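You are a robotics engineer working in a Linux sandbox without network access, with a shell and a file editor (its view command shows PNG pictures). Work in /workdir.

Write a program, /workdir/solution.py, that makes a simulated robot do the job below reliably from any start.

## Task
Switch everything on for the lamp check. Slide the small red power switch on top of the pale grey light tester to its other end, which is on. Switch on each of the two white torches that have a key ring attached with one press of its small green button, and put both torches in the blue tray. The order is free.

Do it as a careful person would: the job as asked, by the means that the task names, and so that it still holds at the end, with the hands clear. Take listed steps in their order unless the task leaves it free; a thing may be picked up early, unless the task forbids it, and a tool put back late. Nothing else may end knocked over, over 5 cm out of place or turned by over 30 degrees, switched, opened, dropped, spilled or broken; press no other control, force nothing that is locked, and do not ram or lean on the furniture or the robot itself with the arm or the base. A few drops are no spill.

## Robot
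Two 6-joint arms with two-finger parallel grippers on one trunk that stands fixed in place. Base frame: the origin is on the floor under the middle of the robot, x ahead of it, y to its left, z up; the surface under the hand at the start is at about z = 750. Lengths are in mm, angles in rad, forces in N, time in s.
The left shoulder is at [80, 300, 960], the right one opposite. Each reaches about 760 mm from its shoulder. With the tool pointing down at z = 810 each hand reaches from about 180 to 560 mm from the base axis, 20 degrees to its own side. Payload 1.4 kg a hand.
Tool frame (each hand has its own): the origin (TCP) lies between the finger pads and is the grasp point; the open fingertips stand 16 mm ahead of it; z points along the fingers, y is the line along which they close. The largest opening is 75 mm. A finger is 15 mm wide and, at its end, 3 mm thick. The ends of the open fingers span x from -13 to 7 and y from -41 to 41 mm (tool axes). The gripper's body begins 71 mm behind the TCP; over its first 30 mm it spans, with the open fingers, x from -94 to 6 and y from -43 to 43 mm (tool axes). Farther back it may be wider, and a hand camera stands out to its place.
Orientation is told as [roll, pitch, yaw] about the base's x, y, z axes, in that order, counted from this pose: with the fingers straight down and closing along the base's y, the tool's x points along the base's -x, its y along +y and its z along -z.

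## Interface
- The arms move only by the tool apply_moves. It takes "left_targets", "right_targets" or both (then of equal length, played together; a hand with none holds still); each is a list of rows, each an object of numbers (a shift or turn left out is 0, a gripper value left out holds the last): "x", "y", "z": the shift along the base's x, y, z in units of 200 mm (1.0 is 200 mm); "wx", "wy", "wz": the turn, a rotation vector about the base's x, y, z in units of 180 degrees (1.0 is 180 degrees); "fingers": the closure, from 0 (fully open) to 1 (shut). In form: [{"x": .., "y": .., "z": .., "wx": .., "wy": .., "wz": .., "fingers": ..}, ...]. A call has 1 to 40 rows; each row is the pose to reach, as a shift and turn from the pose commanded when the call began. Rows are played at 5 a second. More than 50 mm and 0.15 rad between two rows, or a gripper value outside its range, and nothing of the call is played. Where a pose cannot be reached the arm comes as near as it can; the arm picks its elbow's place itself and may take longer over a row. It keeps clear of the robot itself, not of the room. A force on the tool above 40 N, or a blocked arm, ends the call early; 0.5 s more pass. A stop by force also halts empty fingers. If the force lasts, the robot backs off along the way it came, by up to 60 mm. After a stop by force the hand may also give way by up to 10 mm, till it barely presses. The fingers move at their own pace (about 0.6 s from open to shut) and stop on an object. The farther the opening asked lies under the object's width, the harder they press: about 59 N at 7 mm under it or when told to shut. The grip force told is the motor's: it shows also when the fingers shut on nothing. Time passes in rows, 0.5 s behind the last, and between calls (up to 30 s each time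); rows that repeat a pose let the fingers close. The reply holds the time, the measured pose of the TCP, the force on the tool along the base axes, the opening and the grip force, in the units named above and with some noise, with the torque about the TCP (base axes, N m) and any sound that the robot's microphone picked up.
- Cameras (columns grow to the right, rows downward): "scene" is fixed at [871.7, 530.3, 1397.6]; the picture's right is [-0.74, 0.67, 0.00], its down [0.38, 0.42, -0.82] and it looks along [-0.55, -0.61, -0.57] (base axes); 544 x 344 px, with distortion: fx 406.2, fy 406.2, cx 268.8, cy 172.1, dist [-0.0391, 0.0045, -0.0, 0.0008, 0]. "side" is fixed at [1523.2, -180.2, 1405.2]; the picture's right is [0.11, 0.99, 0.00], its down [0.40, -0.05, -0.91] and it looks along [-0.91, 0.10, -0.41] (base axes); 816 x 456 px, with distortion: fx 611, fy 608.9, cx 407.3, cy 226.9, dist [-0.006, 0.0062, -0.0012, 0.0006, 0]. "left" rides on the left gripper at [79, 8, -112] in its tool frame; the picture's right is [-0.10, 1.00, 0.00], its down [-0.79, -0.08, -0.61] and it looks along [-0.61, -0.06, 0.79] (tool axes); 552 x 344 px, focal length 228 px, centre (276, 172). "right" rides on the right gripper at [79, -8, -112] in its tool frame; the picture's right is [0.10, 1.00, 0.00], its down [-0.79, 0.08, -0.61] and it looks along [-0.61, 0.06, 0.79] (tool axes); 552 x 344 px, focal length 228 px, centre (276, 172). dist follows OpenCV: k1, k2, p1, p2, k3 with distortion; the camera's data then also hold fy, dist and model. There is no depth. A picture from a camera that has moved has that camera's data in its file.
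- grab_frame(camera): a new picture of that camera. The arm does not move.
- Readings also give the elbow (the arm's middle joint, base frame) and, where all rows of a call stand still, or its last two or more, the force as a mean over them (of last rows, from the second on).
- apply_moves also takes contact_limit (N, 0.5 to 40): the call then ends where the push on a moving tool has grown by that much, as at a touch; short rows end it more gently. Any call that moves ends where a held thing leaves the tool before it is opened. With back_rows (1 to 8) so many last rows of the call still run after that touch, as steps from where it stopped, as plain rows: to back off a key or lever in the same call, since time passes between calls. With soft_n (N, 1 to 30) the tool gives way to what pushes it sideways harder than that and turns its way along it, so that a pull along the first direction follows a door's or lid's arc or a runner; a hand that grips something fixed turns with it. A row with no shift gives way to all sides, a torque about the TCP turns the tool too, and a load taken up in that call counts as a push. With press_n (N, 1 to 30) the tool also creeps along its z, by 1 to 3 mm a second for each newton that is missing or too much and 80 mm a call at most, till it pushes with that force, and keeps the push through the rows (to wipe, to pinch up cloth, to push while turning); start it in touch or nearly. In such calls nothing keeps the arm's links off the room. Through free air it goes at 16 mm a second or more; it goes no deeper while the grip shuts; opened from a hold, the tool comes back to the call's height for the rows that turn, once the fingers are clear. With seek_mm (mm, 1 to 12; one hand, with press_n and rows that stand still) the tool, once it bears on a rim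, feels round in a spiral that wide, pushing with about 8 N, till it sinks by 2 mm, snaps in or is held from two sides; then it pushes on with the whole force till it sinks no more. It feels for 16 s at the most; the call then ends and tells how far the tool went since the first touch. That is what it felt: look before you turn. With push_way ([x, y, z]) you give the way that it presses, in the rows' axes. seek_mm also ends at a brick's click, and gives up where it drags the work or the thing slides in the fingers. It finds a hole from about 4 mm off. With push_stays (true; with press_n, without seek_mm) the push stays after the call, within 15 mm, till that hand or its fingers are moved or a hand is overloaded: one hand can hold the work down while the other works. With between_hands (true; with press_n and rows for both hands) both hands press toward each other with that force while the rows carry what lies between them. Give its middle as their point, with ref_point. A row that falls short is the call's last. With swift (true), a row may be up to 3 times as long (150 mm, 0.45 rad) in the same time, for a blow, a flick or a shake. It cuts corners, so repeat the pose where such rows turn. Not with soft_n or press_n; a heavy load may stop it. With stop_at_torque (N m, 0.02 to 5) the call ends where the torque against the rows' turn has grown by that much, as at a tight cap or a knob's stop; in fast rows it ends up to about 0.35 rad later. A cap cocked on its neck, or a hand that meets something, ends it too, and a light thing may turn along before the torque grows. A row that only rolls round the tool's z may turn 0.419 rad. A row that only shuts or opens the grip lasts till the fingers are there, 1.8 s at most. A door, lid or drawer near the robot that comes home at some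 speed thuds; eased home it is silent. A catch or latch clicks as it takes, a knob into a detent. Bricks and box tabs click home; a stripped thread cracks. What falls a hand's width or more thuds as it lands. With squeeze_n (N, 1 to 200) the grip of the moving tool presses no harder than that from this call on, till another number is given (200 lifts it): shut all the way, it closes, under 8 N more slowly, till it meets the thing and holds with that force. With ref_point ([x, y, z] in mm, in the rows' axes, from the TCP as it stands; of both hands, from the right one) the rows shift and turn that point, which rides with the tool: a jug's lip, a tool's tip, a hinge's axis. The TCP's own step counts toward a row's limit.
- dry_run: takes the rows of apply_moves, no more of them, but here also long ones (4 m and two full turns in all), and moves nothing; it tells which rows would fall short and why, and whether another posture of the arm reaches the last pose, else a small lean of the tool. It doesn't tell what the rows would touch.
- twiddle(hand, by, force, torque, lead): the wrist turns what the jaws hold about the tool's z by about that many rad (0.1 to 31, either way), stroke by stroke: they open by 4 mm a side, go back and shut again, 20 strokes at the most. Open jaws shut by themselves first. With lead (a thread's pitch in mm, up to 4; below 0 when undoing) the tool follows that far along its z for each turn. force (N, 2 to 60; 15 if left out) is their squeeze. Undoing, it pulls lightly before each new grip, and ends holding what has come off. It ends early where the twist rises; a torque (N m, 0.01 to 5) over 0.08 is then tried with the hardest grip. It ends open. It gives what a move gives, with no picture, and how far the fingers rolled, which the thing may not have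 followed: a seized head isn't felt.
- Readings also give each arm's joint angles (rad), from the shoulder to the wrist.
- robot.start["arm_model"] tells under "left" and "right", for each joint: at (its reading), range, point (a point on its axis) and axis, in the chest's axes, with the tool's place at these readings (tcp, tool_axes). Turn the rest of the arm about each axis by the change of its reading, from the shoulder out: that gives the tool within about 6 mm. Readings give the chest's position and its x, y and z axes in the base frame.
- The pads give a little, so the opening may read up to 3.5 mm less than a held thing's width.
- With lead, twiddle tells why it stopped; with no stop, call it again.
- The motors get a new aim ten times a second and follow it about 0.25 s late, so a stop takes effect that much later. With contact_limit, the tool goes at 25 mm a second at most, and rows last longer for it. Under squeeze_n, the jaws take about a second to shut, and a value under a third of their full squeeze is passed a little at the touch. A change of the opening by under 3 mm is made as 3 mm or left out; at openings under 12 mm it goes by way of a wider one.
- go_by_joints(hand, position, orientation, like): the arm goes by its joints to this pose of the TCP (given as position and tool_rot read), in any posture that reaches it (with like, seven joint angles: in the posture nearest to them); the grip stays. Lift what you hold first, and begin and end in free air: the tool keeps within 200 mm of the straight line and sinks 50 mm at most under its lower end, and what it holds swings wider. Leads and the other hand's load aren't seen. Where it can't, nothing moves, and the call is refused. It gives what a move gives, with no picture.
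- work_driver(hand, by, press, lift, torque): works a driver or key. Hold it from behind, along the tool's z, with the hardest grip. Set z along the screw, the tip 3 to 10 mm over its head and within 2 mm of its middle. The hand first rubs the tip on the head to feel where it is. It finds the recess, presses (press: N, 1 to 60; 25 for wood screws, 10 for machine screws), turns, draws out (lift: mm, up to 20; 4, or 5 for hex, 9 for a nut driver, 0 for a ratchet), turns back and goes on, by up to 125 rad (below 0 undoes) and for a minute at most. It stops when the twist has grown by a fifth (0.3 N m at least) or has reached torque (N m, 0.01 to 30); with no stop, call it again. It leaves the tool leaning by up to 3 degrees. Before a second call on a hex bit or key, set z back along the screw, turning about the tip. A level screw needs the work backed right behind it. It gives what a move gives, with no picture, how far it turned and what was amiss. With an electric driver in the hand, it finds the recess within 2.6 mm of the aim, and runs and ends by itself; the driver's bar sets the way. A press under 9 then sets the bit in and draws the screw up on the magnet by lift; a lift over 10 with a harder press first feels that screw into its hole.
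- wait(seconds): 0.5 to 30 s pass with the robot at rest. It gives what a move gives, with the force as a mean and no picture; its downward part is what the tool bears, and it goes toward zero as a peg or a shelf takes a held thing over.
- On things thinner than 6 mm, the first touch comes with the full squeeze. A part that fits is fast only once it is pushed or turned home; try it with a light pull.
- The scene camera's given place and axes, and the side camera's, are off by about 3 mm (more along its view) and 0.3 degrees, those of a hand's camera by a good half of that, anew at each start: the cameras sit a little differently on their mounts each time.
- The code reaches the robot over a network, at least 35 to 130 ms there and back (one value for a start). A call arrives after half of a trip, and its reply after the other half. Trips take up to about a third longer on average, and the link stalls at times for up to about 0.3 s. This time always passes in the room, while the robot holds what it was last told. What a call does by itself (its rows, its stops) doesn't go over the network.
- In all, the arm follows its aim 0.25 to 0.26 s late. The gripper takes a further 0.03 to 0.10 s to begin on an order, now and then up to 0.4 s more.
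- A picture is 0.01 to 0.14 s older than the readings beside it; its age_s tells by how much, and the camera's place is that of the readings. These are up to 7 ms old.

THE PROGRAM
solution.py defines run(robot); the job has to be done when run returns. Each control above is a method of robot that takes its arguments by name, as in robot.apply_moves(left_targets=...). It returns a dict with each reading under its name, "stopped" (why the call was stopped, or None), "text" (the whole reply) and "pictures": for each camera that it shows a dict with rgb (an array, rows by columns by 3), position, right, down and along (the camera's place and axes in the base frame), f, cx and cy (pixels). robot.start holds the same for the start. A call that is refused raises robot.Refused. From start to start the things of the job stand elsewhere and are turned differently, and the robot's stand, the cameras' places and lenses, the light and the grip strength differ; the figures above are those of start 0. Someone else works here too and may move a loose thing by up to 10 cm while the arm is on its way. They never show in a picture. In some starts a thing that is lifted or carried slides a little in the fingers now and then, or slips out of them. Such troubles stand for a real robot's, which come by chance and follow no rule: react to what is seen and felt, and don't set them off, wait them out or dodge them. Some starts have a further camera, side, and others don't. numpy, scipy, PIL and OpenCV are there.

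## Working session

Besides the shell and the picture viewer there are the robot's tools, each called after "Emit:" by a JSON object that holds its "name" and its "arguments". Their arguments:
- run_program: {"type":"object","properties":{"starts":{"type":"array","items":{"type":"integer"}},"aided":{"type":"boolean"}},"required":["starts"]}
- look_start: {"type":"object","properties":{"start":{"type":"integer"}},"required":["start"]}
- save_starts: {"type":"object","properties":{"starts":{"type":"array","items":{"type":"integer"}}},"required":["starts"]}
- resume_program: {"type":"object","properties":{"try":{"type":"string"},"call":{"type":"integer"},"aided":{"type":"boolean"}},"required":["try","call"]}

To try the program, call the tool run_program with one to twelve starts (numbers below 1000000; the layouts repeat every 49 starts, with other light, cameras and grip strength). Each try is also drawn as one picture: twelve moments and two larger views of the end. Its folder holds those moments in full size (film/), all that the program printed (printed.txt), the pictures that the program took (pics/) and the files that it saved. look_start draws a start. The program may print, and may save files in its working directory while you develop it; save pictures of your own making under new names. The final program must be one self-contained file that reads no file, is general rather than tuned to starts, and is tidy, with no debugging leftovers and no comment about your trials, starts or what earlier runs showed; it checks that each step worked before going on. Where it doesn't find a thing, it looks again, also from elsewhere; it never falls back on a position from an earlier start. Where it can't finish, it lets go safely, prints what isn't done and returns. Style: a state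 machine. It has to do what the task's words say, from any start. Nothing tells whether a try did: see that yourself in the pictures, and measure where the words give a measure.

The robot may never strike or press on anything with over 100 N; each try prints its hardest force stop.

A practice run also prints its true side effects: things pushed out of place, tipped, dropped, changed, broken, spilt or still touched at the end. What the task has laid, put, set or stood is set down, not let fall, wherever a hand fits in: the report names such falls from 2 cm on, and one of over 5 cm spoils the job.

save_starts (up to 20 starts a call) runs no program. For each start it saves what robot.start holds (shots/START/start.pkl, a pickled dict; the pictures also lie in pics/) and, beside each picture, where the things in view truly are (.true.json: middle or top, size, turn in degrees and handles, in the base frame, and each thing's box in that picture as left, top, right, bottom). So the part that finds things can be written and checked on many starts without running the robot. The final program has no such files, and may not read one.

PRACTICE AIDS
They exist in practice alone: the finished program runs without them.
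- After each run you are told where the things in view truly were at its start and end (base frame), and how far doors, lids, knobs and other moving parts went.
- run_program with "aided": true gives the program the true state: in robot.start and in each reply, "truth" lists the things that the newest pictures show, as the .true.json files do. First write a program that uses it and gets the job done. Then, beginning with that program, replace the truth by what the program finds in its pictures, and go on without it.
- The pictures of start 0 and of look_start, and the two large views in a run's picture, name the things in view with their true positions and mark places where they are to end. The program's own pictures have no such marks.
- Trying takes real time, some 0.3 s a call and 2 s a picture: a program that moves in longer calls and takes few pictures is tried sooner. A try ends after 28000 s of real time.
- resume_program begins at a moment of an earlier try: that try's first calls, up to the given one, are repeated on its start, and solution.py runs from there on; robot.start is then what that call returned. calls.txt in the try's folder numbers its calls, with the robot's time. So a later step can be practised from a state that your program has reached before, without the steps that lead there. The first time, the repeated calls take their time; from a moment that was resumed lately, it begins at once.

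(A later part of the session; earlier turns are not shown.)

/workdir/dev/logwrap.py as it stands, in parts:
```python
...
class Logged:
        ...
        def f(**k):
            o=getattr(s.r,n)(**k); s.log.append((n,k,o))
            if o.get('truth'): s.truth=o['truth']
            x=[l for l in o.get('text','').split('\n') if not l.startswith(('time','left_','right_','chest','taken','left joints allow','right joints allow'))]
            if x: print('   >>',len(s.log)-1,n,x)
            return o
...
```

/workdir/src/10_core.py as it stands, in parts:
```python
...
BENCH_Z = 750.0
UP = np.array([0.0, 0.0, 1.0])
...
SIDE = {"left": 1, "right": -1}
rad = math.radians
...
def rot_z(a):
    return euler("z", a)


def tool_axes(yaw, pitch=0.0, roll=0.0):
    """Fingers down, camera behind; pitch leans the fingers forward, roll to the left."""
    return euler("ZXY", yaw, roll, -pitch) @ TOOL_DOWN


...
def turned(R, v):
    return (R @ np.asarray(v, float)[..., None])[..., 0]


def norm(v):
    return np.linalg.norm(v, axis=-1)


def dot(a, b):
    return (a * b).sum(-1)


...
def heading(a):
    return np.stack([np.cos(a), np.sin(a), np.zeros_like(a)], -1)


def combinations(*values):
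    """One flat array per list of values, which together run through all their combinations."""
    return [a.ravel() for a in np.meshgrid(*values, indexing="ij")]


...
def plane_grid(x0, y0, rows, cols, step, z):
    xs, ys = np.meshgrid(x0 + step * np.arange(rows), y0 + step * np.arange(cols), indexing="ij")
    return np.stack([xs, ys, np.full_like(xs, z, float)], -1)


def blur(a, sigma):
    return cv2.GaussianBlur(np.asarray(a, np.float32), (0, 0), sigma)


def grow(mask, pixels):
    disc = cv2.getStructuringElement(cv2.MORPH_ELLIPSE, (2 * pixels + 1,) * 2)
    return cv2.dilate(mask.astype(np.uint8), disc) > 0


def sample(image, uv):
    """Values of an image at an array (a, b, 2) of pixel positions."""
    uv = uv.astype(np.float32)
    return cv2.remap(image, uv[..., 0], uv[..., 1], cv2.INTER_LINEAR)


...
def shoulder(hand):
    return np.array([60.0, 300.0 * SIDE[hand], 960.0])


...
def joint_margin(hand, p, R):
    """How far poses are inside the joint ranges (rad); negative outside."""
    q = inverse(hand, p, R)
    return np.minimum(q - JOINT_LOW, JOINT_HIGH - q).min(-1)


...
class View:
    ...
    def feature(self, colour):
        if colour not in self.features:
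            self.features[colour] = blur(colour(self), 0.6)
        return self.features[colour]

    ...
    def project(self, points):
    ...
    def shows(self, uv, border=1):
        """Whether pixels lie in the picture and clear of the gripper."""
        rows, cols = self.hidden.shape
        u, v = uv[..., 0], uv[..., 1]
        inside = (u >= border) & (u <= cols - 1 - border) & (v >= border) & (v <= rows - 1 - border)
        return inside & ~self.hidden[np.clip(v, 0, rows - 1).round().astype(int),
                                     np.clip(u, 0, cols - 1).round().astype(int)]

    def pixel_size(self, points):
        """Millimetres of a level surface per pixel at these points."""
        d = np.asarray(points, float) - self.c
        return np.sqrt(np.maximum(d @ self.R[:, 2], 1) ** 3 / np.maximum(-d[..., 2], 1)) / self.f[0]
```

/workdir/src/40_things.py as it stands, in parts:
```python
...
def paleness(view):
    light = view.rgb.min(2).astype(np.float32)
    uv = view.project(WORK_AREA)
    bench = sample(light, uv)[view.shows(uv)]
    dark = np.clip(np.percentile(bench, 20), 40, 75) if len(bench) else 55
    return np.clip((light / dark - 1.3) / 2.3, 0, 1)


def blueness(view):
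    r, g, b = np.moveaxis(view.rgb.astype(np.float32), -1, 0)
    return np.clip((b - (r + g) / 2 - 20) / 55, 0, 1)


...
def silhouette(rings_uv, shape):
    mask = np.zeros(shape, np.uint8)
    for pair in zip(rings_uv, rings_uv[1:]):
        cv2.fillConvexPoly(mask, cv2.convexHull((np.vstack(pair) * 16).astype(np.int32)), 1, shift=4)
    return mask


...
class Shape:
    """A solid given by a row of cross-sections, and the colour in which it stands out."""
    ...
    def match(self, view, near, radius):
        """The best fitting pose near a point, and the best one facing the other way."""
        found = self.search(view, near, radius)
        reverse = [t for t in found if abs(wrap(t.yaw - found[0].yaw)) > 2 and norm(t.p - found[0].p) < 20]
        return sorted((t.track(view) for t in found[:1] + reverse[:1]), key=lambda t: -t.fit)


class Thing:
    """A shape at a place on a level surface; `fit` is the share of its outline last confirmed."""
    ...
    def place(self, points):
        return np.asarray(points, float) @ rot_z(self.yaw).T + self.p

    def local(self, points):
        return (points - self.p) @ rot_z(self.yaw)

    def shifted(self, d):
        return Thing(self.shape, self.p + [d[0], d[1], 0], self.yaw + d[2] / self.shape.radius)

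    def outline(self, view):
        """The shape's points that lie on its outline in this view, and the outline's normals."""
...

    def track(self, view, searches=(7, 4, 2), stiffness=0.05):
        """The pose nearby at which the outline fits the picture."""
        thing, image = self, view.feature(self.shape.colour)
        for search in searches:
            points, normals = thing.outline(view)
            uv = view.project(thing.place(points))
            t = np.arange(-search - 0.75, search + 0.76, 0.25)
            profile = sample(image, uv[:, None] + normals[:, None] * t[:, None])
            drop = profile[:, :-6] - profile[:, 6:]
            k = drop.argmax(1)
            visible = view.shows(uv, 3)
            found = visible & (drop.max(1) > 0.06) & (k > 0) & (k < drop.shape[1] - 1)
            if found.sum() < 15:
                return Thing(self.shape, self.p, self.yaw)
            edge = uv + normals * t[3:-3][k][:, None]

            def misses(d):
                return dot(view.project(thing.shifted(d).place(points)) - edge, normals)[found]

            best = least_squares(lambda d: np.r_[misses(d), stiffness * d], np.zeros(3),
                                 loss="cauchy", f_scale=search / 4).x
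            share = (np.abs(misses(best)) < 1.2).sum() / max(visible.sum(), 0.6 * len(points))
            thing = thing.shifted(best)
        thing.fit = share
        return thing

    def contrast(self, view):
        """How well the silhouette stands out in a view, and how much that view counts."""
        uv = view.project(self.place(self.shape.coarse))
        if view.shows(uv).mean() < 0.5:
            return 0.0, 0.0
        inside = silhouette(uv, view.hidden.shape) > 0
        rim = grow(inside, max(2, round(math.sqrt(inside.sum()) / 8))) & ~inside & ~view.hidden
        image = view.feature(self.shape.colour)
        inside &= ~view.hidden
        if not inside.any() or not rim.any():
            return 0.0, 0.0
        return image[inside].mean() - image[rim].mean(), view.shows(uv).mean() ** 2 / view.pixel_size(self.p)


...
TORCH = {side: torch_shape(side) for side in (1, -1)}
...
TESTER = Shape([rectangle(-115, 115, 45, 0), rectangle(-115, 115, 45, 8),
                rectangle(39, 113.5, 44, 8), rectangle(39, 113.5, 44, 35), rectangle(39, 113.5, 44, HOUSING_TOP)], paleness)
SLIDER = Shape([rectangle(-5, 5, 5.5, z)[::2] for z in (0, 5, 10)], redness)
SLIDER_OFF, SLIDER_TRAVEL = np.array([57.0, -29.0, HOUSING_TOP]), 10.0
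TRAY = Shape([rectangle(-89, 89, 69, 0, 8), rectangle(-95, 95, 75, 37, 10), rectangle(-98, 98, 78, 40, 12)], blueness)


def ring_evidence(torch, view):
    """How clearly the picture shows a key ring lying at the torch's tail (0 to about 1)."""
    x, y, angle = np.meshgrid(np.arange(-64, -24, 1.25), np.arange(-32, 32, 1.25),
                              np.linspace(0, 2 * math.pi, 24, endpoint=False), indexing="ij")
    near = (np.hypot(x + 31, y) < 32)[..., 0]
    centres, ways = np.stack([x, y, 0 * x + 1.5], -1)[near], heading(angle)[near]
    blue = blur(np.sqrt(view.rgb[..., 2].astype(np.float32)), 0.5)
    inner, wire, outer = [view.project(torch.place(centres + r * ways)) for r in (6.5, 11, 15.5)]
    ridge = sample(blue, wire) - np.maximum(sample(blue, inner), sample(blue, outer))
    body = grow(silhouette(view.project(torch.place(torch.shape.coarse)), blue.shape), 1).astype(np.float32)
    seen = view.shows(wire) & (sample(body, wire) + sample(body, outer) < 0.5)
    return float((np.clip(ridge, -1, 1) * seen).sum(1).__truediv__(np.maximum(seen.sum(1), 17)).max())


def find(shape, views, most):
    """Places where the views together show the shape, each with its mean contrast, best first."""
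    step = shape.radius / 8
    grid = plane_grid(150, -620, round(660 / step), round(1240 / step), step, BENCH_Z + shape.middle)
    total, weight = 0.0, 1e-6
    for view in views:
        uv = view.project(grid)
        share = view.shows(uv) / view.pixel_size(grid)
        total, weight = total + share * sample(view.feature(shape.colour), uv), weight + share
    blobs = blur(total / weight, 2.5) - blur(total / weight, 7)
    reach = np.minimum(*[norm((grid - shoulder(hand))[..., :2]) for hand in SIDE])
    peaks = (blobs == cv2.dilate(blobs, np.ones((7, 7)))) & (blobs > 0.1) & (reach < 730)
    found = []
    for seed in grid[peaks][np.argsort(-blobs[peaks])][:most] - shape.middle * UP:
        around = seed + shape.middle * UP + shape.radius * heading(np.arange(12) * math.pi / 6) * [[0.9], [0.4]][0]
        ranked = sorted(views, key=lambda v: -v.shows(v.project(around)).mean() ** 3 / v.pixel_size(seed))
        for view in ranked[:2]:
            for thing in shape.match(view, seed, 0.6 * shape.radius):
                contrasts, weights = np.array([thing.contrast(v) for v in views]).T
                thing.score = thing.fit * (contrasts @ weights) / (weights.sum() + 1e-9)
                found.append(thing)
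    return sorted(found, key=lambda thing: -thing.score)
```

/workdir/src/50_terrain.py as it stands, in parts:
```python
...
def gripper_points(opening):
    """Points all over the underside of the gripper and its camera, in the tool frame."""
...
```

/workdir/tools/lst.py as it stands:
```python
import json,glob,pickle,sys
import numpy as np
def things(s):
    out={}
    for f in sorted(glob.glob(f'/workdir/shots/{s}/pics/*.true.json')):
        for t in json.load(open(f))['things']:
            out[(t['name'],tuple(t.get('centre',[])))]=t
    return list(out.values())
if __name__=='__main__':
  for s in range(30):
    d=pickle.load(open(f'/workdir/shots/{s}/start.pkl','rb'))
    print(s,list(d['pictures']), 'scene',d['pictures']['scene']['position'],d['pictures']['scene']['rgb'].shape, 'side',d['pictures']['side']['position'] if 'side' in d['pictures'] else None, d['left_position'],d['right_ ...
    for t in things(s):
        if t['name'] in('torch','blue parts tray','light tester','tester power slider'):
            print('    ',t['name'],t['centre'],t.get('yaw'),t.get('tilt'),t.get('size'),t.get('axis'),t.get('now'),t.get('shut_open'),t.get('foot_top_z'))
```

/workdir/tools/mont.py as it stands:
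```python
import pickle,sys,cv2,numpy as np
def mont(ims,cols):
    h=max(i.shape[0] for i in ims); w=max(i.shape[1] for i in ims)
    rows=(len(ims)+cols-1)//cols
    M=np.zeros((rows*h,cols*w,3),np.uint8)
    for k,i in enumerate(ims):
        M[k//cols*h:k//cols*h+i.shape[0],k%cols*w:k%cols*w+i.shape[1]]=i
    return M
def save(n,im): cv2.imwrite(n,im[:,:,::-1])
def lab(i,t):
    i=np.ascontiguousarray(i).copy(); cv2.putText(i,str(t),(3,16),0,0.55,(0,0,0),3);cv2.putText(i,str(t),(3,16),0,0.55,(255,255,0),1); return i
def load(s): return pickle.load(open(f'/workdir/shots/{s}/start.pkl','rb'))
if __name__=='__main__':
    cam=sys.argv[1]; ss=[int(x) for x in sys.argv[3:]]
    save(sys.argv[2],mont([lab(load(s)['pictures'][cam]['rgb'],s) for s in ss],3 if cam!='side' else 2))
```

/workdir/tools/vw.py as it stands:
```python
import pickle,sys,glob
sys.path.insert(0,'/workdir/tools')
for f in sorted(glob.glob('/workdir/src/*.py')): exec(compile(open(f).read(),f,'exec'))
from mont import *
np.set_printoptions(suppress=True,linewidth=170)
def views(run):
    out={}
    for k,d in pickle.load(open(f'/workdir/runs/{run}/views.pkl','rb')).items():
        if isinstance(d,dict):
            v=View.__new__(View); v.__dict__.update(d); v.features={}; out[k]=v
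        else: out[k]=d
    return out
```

View /workdir/v/a.png

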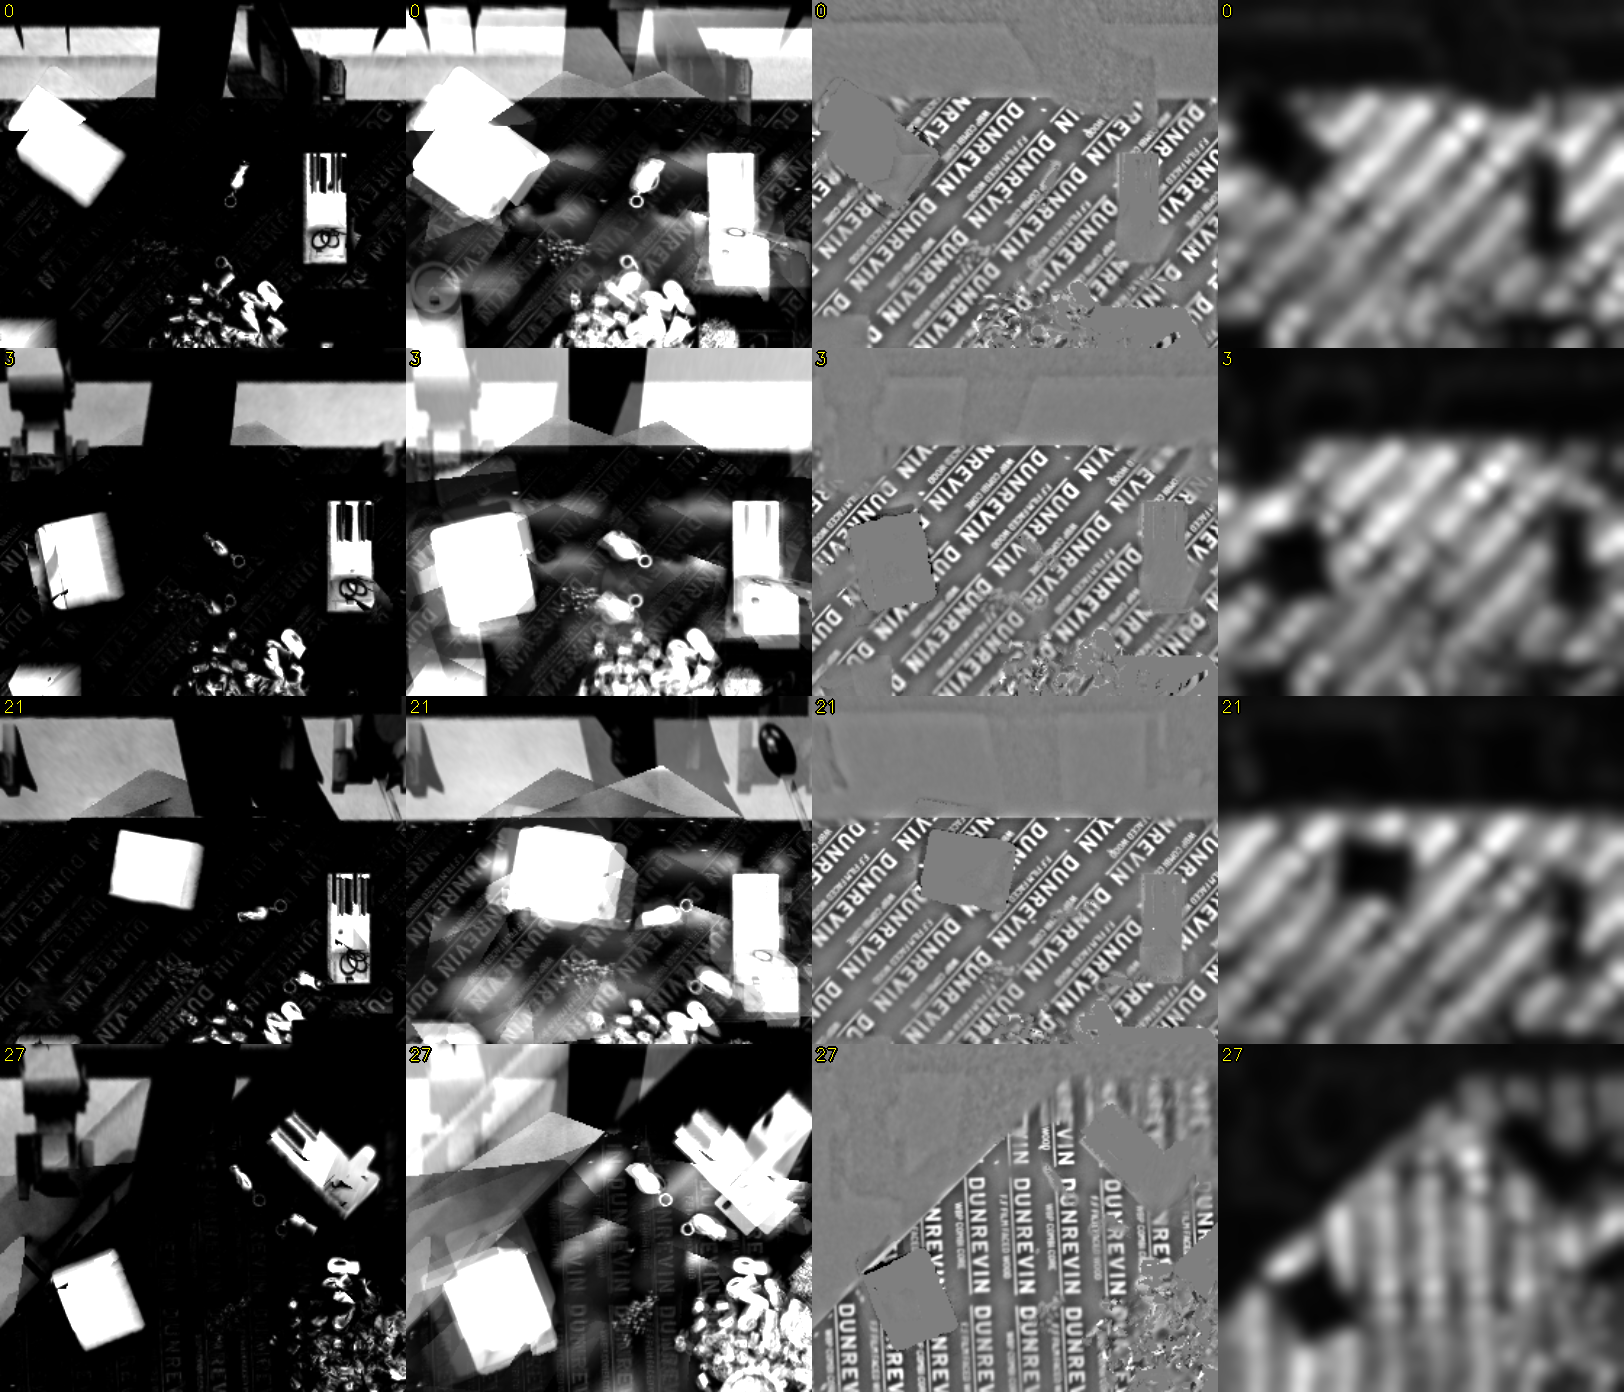

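```bash
cd /workdir && cat > /tmp/a.py <<'E'
exec(open('tools/vw.py').read())
from lst import things
def fam(skews,pitches,rolls):
    way,skew,pitch,roll=combinations([0,math.pi],np.radians(skews),np.radians(pitches),np.radians(rolls))
    R=tool_axes(way+skew,pitch,roll); p=np.array([-11,0,12.2])-turned(R,[-4,0,7])
    pts=gripper_points(44); low=(p[:,None,2]+pts@R[:,2,:].T[None].squeeze(0).T.T[...,].T.T if 0 else p[:,2]+(R[:,2,:]@pts.T).min(1))
    p[:,2]+=np.maximum(2-low,0)
    cam=p[:,2]+(R[:,2,:]@pts[pts[:,2]<-50].T).min(1)
    ok=cam>20
    return p[ok],R[ok]
def ease(h,P,R): return np.minimum(joint_margin(h,P,R),joint_margin(h,P+45*UP,R))
P0=[-15,0,10,20,27,33,38]
F={'A0':fam([0],P0,[0]),'A10':fam([0],P0,[0,10,-10]),'A20':fam([0],P0,[0,10,-10,20,-20]),'A25':fam([0],P0,[0,10,-10,25,-25]),'C20':fam([0,-15,-30],P0,[0,10,-10,20,-20]),'B10':fam([0,-15,-30,-45],P0,[0,10,-10]),'B20':fam([0,-15,-30,-45],P0,[0,10,-10,20,-20])}
print('alpha',np.arange(0,360,15))
for n,(p,R) in F.items():
    out=[]
    for a in np.arange(0,360,15):
        Z=rot_z(rad(a)); rs=np.arange(450,750,5.)
        P=shoulder('left')*[1,1,0]+[0,0,750]+rs[:,None,None]*[1,0,0]+p@Z.T
        e=ease('left',P,np.broadcast_to(Z@R,P.shape+(3,))).max(1); out.append(int(rs[e>0.1].max()))
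    print(n,*out)
for s in range(30):
    for t in things(s):
        if t['name']=='torch' and t['centre'][1]<500:
            Z=rot_z(rad(t['yaw'])); c=np.r_[t['centre'][:2],750]
            e={n:max(ease(h,c+p@Z.T,Z@R).max() for h in SIDE).round(2) for n,(p,R) in F.items()}
            if e['A0']<0.25: print(s,t['centre'],t['yaw'],[int(norm((c-shoulder(h))[:2])) for h in SIDE],*e.values())
E
python /tmp/a.py
```

```text
alpha [  0  15  30  45  60  75  90 105 120 135 150 165 180 195 210 225 240 255 270 285 300 315 330 345]
A0 650 645 630 605 575 540 505 535 570 595 615 625 630 625 615 595 570 535 505 540 575 605 630 645
A10 650 655 650 635 615 580 555 580 605 625 635 635 630 635 635 625 605 580 555 580 615 635 650 655
A20 650 665 670 665 650 620 600 620 640 650 650 645 630 645 650 650 640 620 600 620 650 665 670 665
A25 650 670 680 680 665 640 620 640 655 665 660 650 630 650 660 665 655 640 620 640 665 680 680 670
C20 670 665 670 670 665 660 645 620 640 650 650 650 650 645 650 655 655 655 645 625 650 665 670 670
B10 655 655 655 655 650 645 630 605 605 625 635 635 635 635 635 635 640 640 630 615 615 635 650 655
B20 670 670 670 670 665 665 660 640 640 650 650 650 650 650 650 655 655 660 660 650 650 665 670 670
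0 [645.0, 36.0, 762.0] -44.0 [641, 674] 0.15 0.34 0.47 0.53 0.51 0.34 0.51
2 [651.0, -103.0, 762.0] -110.0 [715, 622] -0.06 0.02 0.46 0.6 0.53 0.35 0.53
7 [639.0, -42.0, 762.0] -56.0 [672, 633] -0.06 -0.06 0.11 0.23 0.13 -0.06 0.4
14 [604.0, -21.0, 762.0] 134.0 [631, 611] -0.01 0.19 0.32 0.51 0.4 0.19 0.47
21 [649.0, 215.0, 762.0] 64.0 [595, 782] -0.06 -0.04 0.52 0.58 0.82 0.7 0.83
25 [572.0, -16.0, 762.0] 93.0 [601, 585] -0.06 0.4 0.69 0.75 0.91 0.8 0.91
29 [595.0, 4.0, 762.0] -103.0 [611, 615] -0.06 0.23 0.55 0.67 0.59 0.43 0.59
```

```bash
cd /workdir && ls runs/011_start13 && head -5 runs/011_start13/res.txt; cat > /tmp/a.py <<'E'
import pickle,sys; sys.path.insert(0,'tools')
from mont import *
ims=[]
for run in ('011_start13','011_start20','009_start27'):
    L=pickle.load(open(f'runs/{run}/log.pkl','rb'))
    P=[(i,list(o['pictures'].values())[0]['rgb']) for i,(n,k,o) in enumerate(L) if n=='grab_frame']
    ims+=[lab(cv2.resize(P[j][1][20:270,130:420],None,fx=1.4,fy=1.4),f'{run} {j}') for j in (3,4)]
    sc=cv2.imread(sorted(__import__('glob').glob(f'runs/{run}/film/*'))[3])
    print(sc.shape)
save('v/a.png',mont(ims,4))
E
python /tmp/a.py; ls runs/011_start13/film
```

```text
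calls.txt
dbg.txt
film
film.png
log.pkl
pics
printed.txt
res.txt
solution.py
13 (0.4488091062907278, 1, 1)
x11.2 dy7 z774.9 y0.3 p0 | true [10.3 -0.2] 774.0 (28.8, 7.1, 1) 1.27 2.77 moved [-0.4  0.2] -4.1 0.67
x8.0 dy8 z774.3 y-0.5 p0 | true [ 7.4 -0.5] 773.6 (29.5, 5.0, 0) 2.89 1.11 moved [ 0.1 -1. ] -0.3 0.66
x11.3 dy8 z773.4 y1.9 p0 | true [10.8  1.7] 772.4 (27.6, 9.6, 1) 1.09 2.33 moved [-1.3  0.4] -0.4 0.68
x8.0 dy6 z775.0 y0.7 p0 | true [8.6 0.9] 775.0 (28.6, 7.6, 1) 2.76 1.1 moved [-0.8  0.6] -2.8 0.71
(400, 640, 3)
(400, 640, 3)
(400, 640, 3)
00_0s.png
01_17s.png
02_29s.png
03_49s.png
04_68s.png
05_90s.png
06_104s.png
07_124s.png
08_148s.png
09_175s.png
10_196s.png
11_222s.png
```

View /workdir/v/a.png

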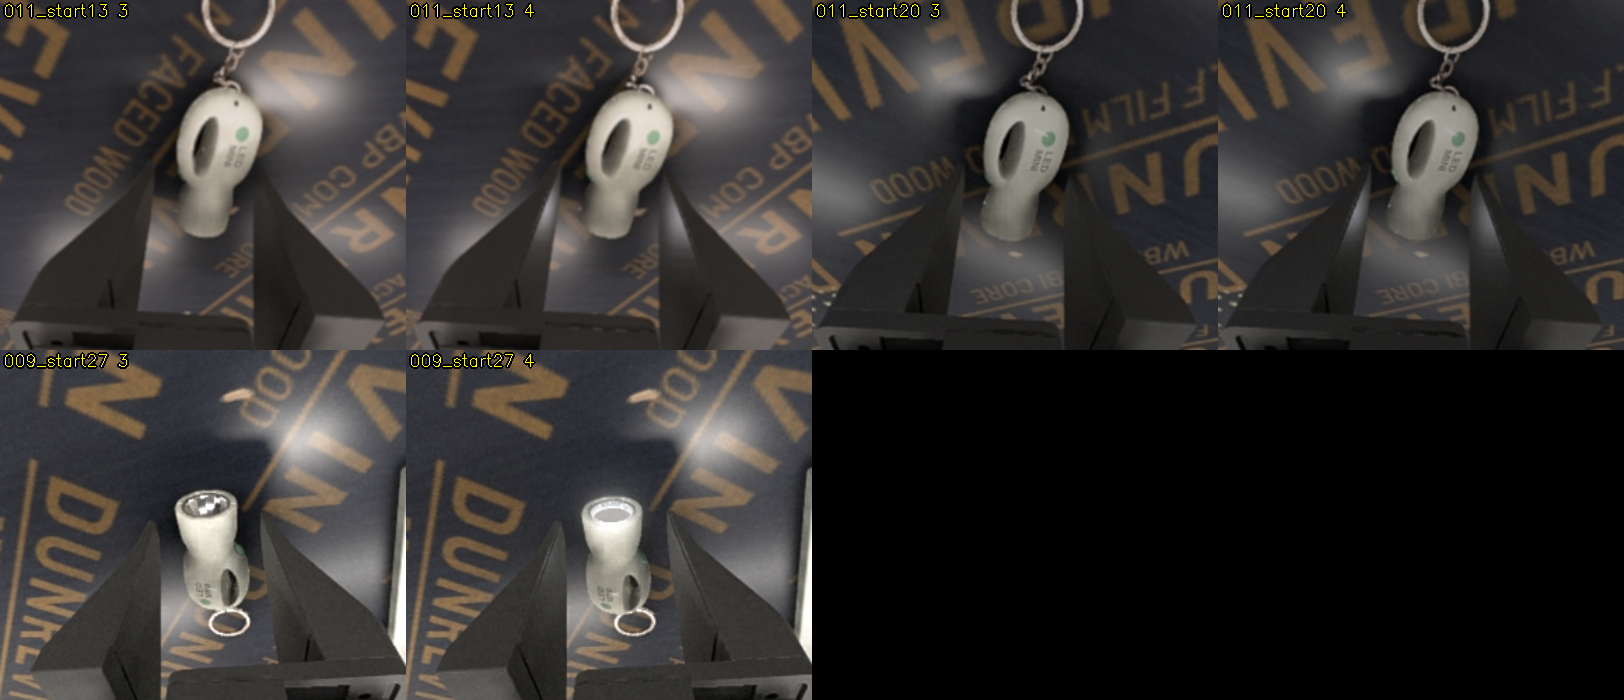

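```bash
cd /workdir && python - <<'E'
s=open('src/40_things.py').read()
s=s.replace('''    return np.clip((light / dark - 1.3) / 2.3, 0, 1)
''','''    return np.clip((np.sqrt(light / dark) - 1.05) / 0.85, 0, 1) * np.clip(1.3 - 1.6 * blueness(view), 0, 1)
''')
s=s.replace("sorted((t.track(view) for","sorted((t.track([view]) for")
a=s.index("    def track(self"); b=s.index("    def contrast(")
s=s[:a]+'''    def edges(self, view, search):
        """Outline points with an edge near them, their normals, the edges, and how many were sought."""
        if view.shows(view.project(self.place(self.shape.coarse))).mean() < 0.25:
            return np.zeros((0, 3)), np.zeros((0, 2)), np.zeros((0, 2)), 0
        points, normals = self.outline(view)
        uv = view.project(self.place(points))
        t = np.arange(-search - 0.75, search + 0.76, 0.25)
        profile = sample(view.feature(self.shape.colour), uv[:, None] + normals[:, None] * t[:, None])
        drop = profile[:, :-6] - profile[:, 6:]
        k = drop.argmax(1)
        edges = uv + normals * t[3:-3][k][:, None]
        visible = view.shows(uv, 3)
        found = visible & view.shows(edges) & (drop.max(1) > 0.06) & (k > 0) & (k < drop.shape[1] - 1)
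        return points[found], normals[found], edges[found], max(visible.sum(), 0.6 * len(points))

    def track(self, views, searches=(7, 4, 2)):
        """The pose nearby at which the outline fits the pictures."""
        thing = self
        for search in searches:
            seen = [(view, *thing.edges(view, search)) for view in views]
            if sum(len(item[1]) for item in seen) < 15:
                return Thing(self.shape, self.p, self.yaw)

            def misses(d):
                return np.concatenate([dot(view.project(thing.shifted(d).place(points)) - edges, normals)
                                       for view, points, normals, edges, _ in seen])

            best = least_squares(lambda d: np.r_[misses(d), 0.05 * d], np.zeros(3),
                                 loss="cauchy", f_scale=search / 4).x
            share = (np.abs(misses(best)) < 1.2).sum() / sum(item[4] for item in seen)
            thing = thing.shifted(best)
        thing.fit = share
        return thing

'''+s[b:]
a=s.index("def ring_evidence"); 
s=s[:a]+'''def ring_evidence(torch, view):
    """How clearly a picture shows a key ring lying at the torch's tail (0 to 1)."""
    x, y = combinations(np.arange(-64, -24, 1.25), np.arange(-32, 32, 1.25))
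    centres = np.stack([x, y, np.full_like(x, 1.5)], -1)[np.hypot(x + 31, y) < 32][:, None]
    ways = heading(np.linspace(0, 2 * math.pi, 24, endpoint=False))
    blue = blur(np.sqrt(view.rgb[..., 2].astype(np.float32)), 0.5)
    inner, wire, outer = [view.project(torch.place(centres + r * ways)) for r in (6.5, 11, 15.5)]
    ridge = sample(blue, wire) - np.maximum(sample(blue, inner), sample(blue, outer))
    body = grow(silhouette(view.project(torch.place(torch.shape.coarse)), blue.shape), 1).astype(np.float32)
    seen = view.shows(wire) & (sample(body, wire) + sample(body, outer) < 0.5)
    return ((np.clip(ridge, -1, 1) * seen).sum(1) / np.maximum(seen.sum(1), 17)).max()


def slot_evidence(torch, view):
    """Above 0 if the dark slot, and with it the button, is on the torch's right."""
    light = view.rgb[..., 1].astype(np.float32)
    right, left = [sample(light, view.project(torch.place(plane_grid(-16, y, 13, 5, 1, 24)))).mean() for y in (-8, 4)]
    return (left - right) / (left + right)


def find(shape, views, most):
    """Poses at which the views together show the shape, each with a `score`, best first."""
    step = shape.radius / 8
    grid = plane_grid(150, -620, round(660 / step), round(1240 / step), step, BENCH_Z + shape.middle)
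    total, weight = 0.0, 1e-6
    for view in views:
        uv = view.project(grid)
        share = view.shows(uv) / view.pixel_size(grid)
        total, weight = total + share * sample(view.feature(shape.colour), uv), weight + share
    blobs = blur(total / weight, 2.5) - blur(total / weight, 7)
    reach = np.minimum(*[norm((grid - shoulder(hand))[..., :2]) for hand in SIDE])
    peaks = (blobs == cv2.dilate(blobs, np.ones((7, 7)))) & (blobs > 0.08) & (reach < 750)
    found = []
    for seed in grid[peaks][np.argsort(-blobs[peaks])][:most]:
        around = seed + 0.8 * shape.radius * heading(np.arange(12) * math.pi / 6)
        ranked = sorted(views, key=lambda v: -v.shows(v.project(around)).mean() ** 3 / v.pixel_size(seed))
        for view in ranked[:3]:
            for thing in shape.match(view, seed - shape.middle * UP, 0.6 * shape.radius):
                contrasts, weights = np.array([thing.contrast(v) for v in views]).T
                thing.score = thing.fit * (contrasts @ weights) / (weights.sum() + 1e-9)
                found.append(thing)
    return sorted(found, key=lambda thing: -thing.score)


def find_slider(tester, view):
    """The red slider on a tester and how far it is from its off end, or None."""
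    found = SLIDER.search(view, tester.place(SLIDER_OFF + [SLIDER_TRAVEL / 2, 0, 0]), 16)
    slider = found and Thing(SLIDER, found[0].p, tester.yaw).track([view], (3, 2))
    if not slider or slider.contrast(view)[0] < 0.25:
        return None
    slider.yaw, slider.travel = tester.yaw, (tester.local(slider.p) - SLIDER_OFF)[0]
    return slider


def find_tester(views):
    for tester in find(TESTER, views, 4)[:6]:
        tester = tester.track(views, (9, 6, 4, 2))
        if tester.fit > 0.35 and any(find_slider(tester, view) for view in views):
            return tester
    return None


def find_tray(views):
    found = find(TRAY, views, 4)
    return found[0].track(views, (4, 2)) if found and found[0].score > 0.48 else None


def in_tray(torch, tray):
    return tray is not None and (np.abs(tray.local(torch.p)[:2]) < TRAY_FLOOR[:2] - 5).all()


def find_torches(views, tray):
    """Up to two torches that have a key ring; the tray's walls may hide the ring of one inside."""
    torches = []
    for torch in find(TORCH[1], views, 24):
        if len(torches) == 2 or torch.score < 0.28:
            break
        if any(norm(torch.p - other.p) < 28 for other in torches):
            continue
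        ring = max([ring_evidence(torch, view) for view in views if view.pixel_size(torch.p) < 2.4], default=0)
        if in_tray(torch, tray):
            torch.p[2] += TRAY_FLOOR[2]
            torches.append(torch)
        elif ring > 0.45 and torch.score + ring > 1.05:
            torches.append(torch)
    return torches


'''
s=s.replace("TRAY = Shape(","TRAY_FLOOR = np.array([86.0, 66.0, 3.0])\nTRAY = Shape(")
open('src/40_things.py','w').write(s)
E
cat > /tmp/a.py <<'E'
exec(open('tools/vw.py').read())
from lst import things
import time
for s in (0,2,3,8,11,12,17,21,23,27):
    V=views(f'013_start{s}'); T=things(s); vs=[v for v in V.values() if getattr(v,'located',True)]
    def err(t,name,dy=0,per=360):
        o=min((o for o in T if o['name']==name),key=lambda o:norm(np.array(o['centre'][:2])-t.p[:2]))
        return (t.p[:2]-o['centre'][:2]).round(1),round((math.degrees(t.yaw)-o['yaw']-dy+per/2)%per-per/2,1),round(t.fit,2)
    t0=time.time()
    te=find_tester(vs); tr=find_tray(vs); to=find_torches(vs,tr)
    print(s,*err(te,'light tester',90),'|',*err(tr,'blue parts tray',90,180),'|',*[(*err(t,'torch'),round(t.score,2)) for t in to].__repr__().replace('np.float64','').replace('array','').split(),round(time.time()-t0,1))
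    print('    slider',[round(float(x.travel),1) for x in (find_slider(te,v) for v in vs) if x],'slot',[[round(float(slot_evidence(t,v)),2) for v in vs if v.pixel_size(t.p)<1.6 and t.contrast(v)[1]] for t in to], 'false',[round(float(f.score),2) for f in find(TORCH[1],vs,24) if min(norm(f.p-t.p) for t in to)>28][:2])
E
python /tmp/a.py
```

```text
0 [1.5 1.1] -0.6 0.55 | [-0.7  0.9] 0.4 0.82 | [(([0.7, 0.1]), -1.0, (0.97), (0.67)), (([-1.1, 1.8]), 0.8, (0.89), (0.46))] 6.9
    slider [-2.1, -3.1, 1.7, 0.2, -3.0] slot [[-0.04, 0.12, 0.3], []] false [0.31, 0.31]
2 [-0.3 -2.7] 0.7 0.54 | [-0.8 -0.7] 0.2 0.73 | [(([-0.8, -2.1]), -0.1, (1.0), (0.6)), (([-0.2, 0. ]), -0.1, (0.98), (0.6))] 6.6
    slider [-0.9, -1.3, -2.2] slot [[], [0.13]] false [0.25, 0.25]
3 [-1.1  1.5] -1.4 0.62 | [-0.5  1.1] -0.1 0.76 | [(([-0.6, 1.5]), 0.4, (0.99), (0.68)), (([0.3, 0.6]), 1.3, (0.97), (0.55))] 6.9
    slider [0.3, 0.7, 2.4, -2.2, -1.3, 3.3, 1.6] slot [[-0.06, 0.16, 0.29, 0.3], []] false [0.38, 0.33]
8 [-0.2 -0.7] -0.1 0.7 | [-0.8  0.4] -0.3 0.71 | [(([ 0.2, -0.2]), 0.4, (1.0), (0.73)), (([1. , 0.7]), 0.7, (0.91), (0.6))] 7.2
    slider [-2.8, -4.6, -3.3, -1.3, -1.6] slot [[0.21, 0.27, 0.28], [0.19]] false [0.34, 0.29]
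11 [-0.7  0. ] -0.5 0.55 | [-0.4  0.3] 0.9 0.6 | [(([-0.4, 0.7]), 0.5, (1.0), (0.67)), (([0.8, 0.4]), -0.1, (0.94), (0.6))] 6.7
    slider [-0.6, -0.7, 3.1, -2.5] slot [[], [0.17, 0.28]] false [0.24, 0.22]
12 [ 0.1 -0.8] -0.2 0.65 | [-0.7 -0.4] -0.1 0.64 | [(([ 0. , -0.7]), -0.2, (1.0), (0.79)), (([ 0.7, -0.8]), -0.2, (0.93), (0.63))] 7.0
    slider [0.5, -2.3, -2.4, 2.6, -0.0] slot [[0.43, 0.25], [0.2, 0.05, 0.34, 0.54]] false [0.26, 0.26]
17 [ 0.9 -0.9] 0.1 0.64 | [-0.6  0.2] -0.5 0.79 | [(([ 0.7, -0.2]), 0.6, (0.98), (0.73)), (([ 0.1, -0.7]), -0.1, (0.96), (0.68))] 6.6
    slider [-3.2, 1.3, -3.4, -1.5] slot [[-0.13, 0.26, 0.31], [0.21, 0.16]] false [0.27, 0.26]
21 [-2.3  0.2] -0.5 0.51 | [-0.6  0.5] 0.0 0.69 | [(([0.1, 0.6]), 0.3, (1.0), (0.69)), (([-2.5, 0. ]), -0.5, (0.97), (0.62))] 7.1
    slider [0.3, 1.9, 3.0, -0.5, 3.5] slot [[0.25, 0.19], [0.4]] false [0.27, 0.22]
23 [ 0.3 -0.7] 0.2 0.63 | [ 0.4 -0.7] -0.5 0.71 | [(([1. , 0.6]), -0.5, (0.95), (0.71)), (([2.1, 1.4]), -5.8, (0.92), (0.59))] 6.9
    slider [-0.4, -3.2, 2.6, 0.9] slot [[0.18, 0.33, 0.29], [-0.27]] false [0.26, 0.23]
27 [-1.4  2. ] -1.2 0.59 | [-1.3  0.7] -0.6 0.72 | [(([0.3, 0.2]), -0.3, (0.96), (0.72)), (([-0.4, 0.8]), 0.5, (0.99), (0.72))] 6.8
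    slider [0.5, 0.4, -1.4] slot [[0.07, 0.19, 0.36], [0.21, 0.36]] false [0.29, 0.25]
```

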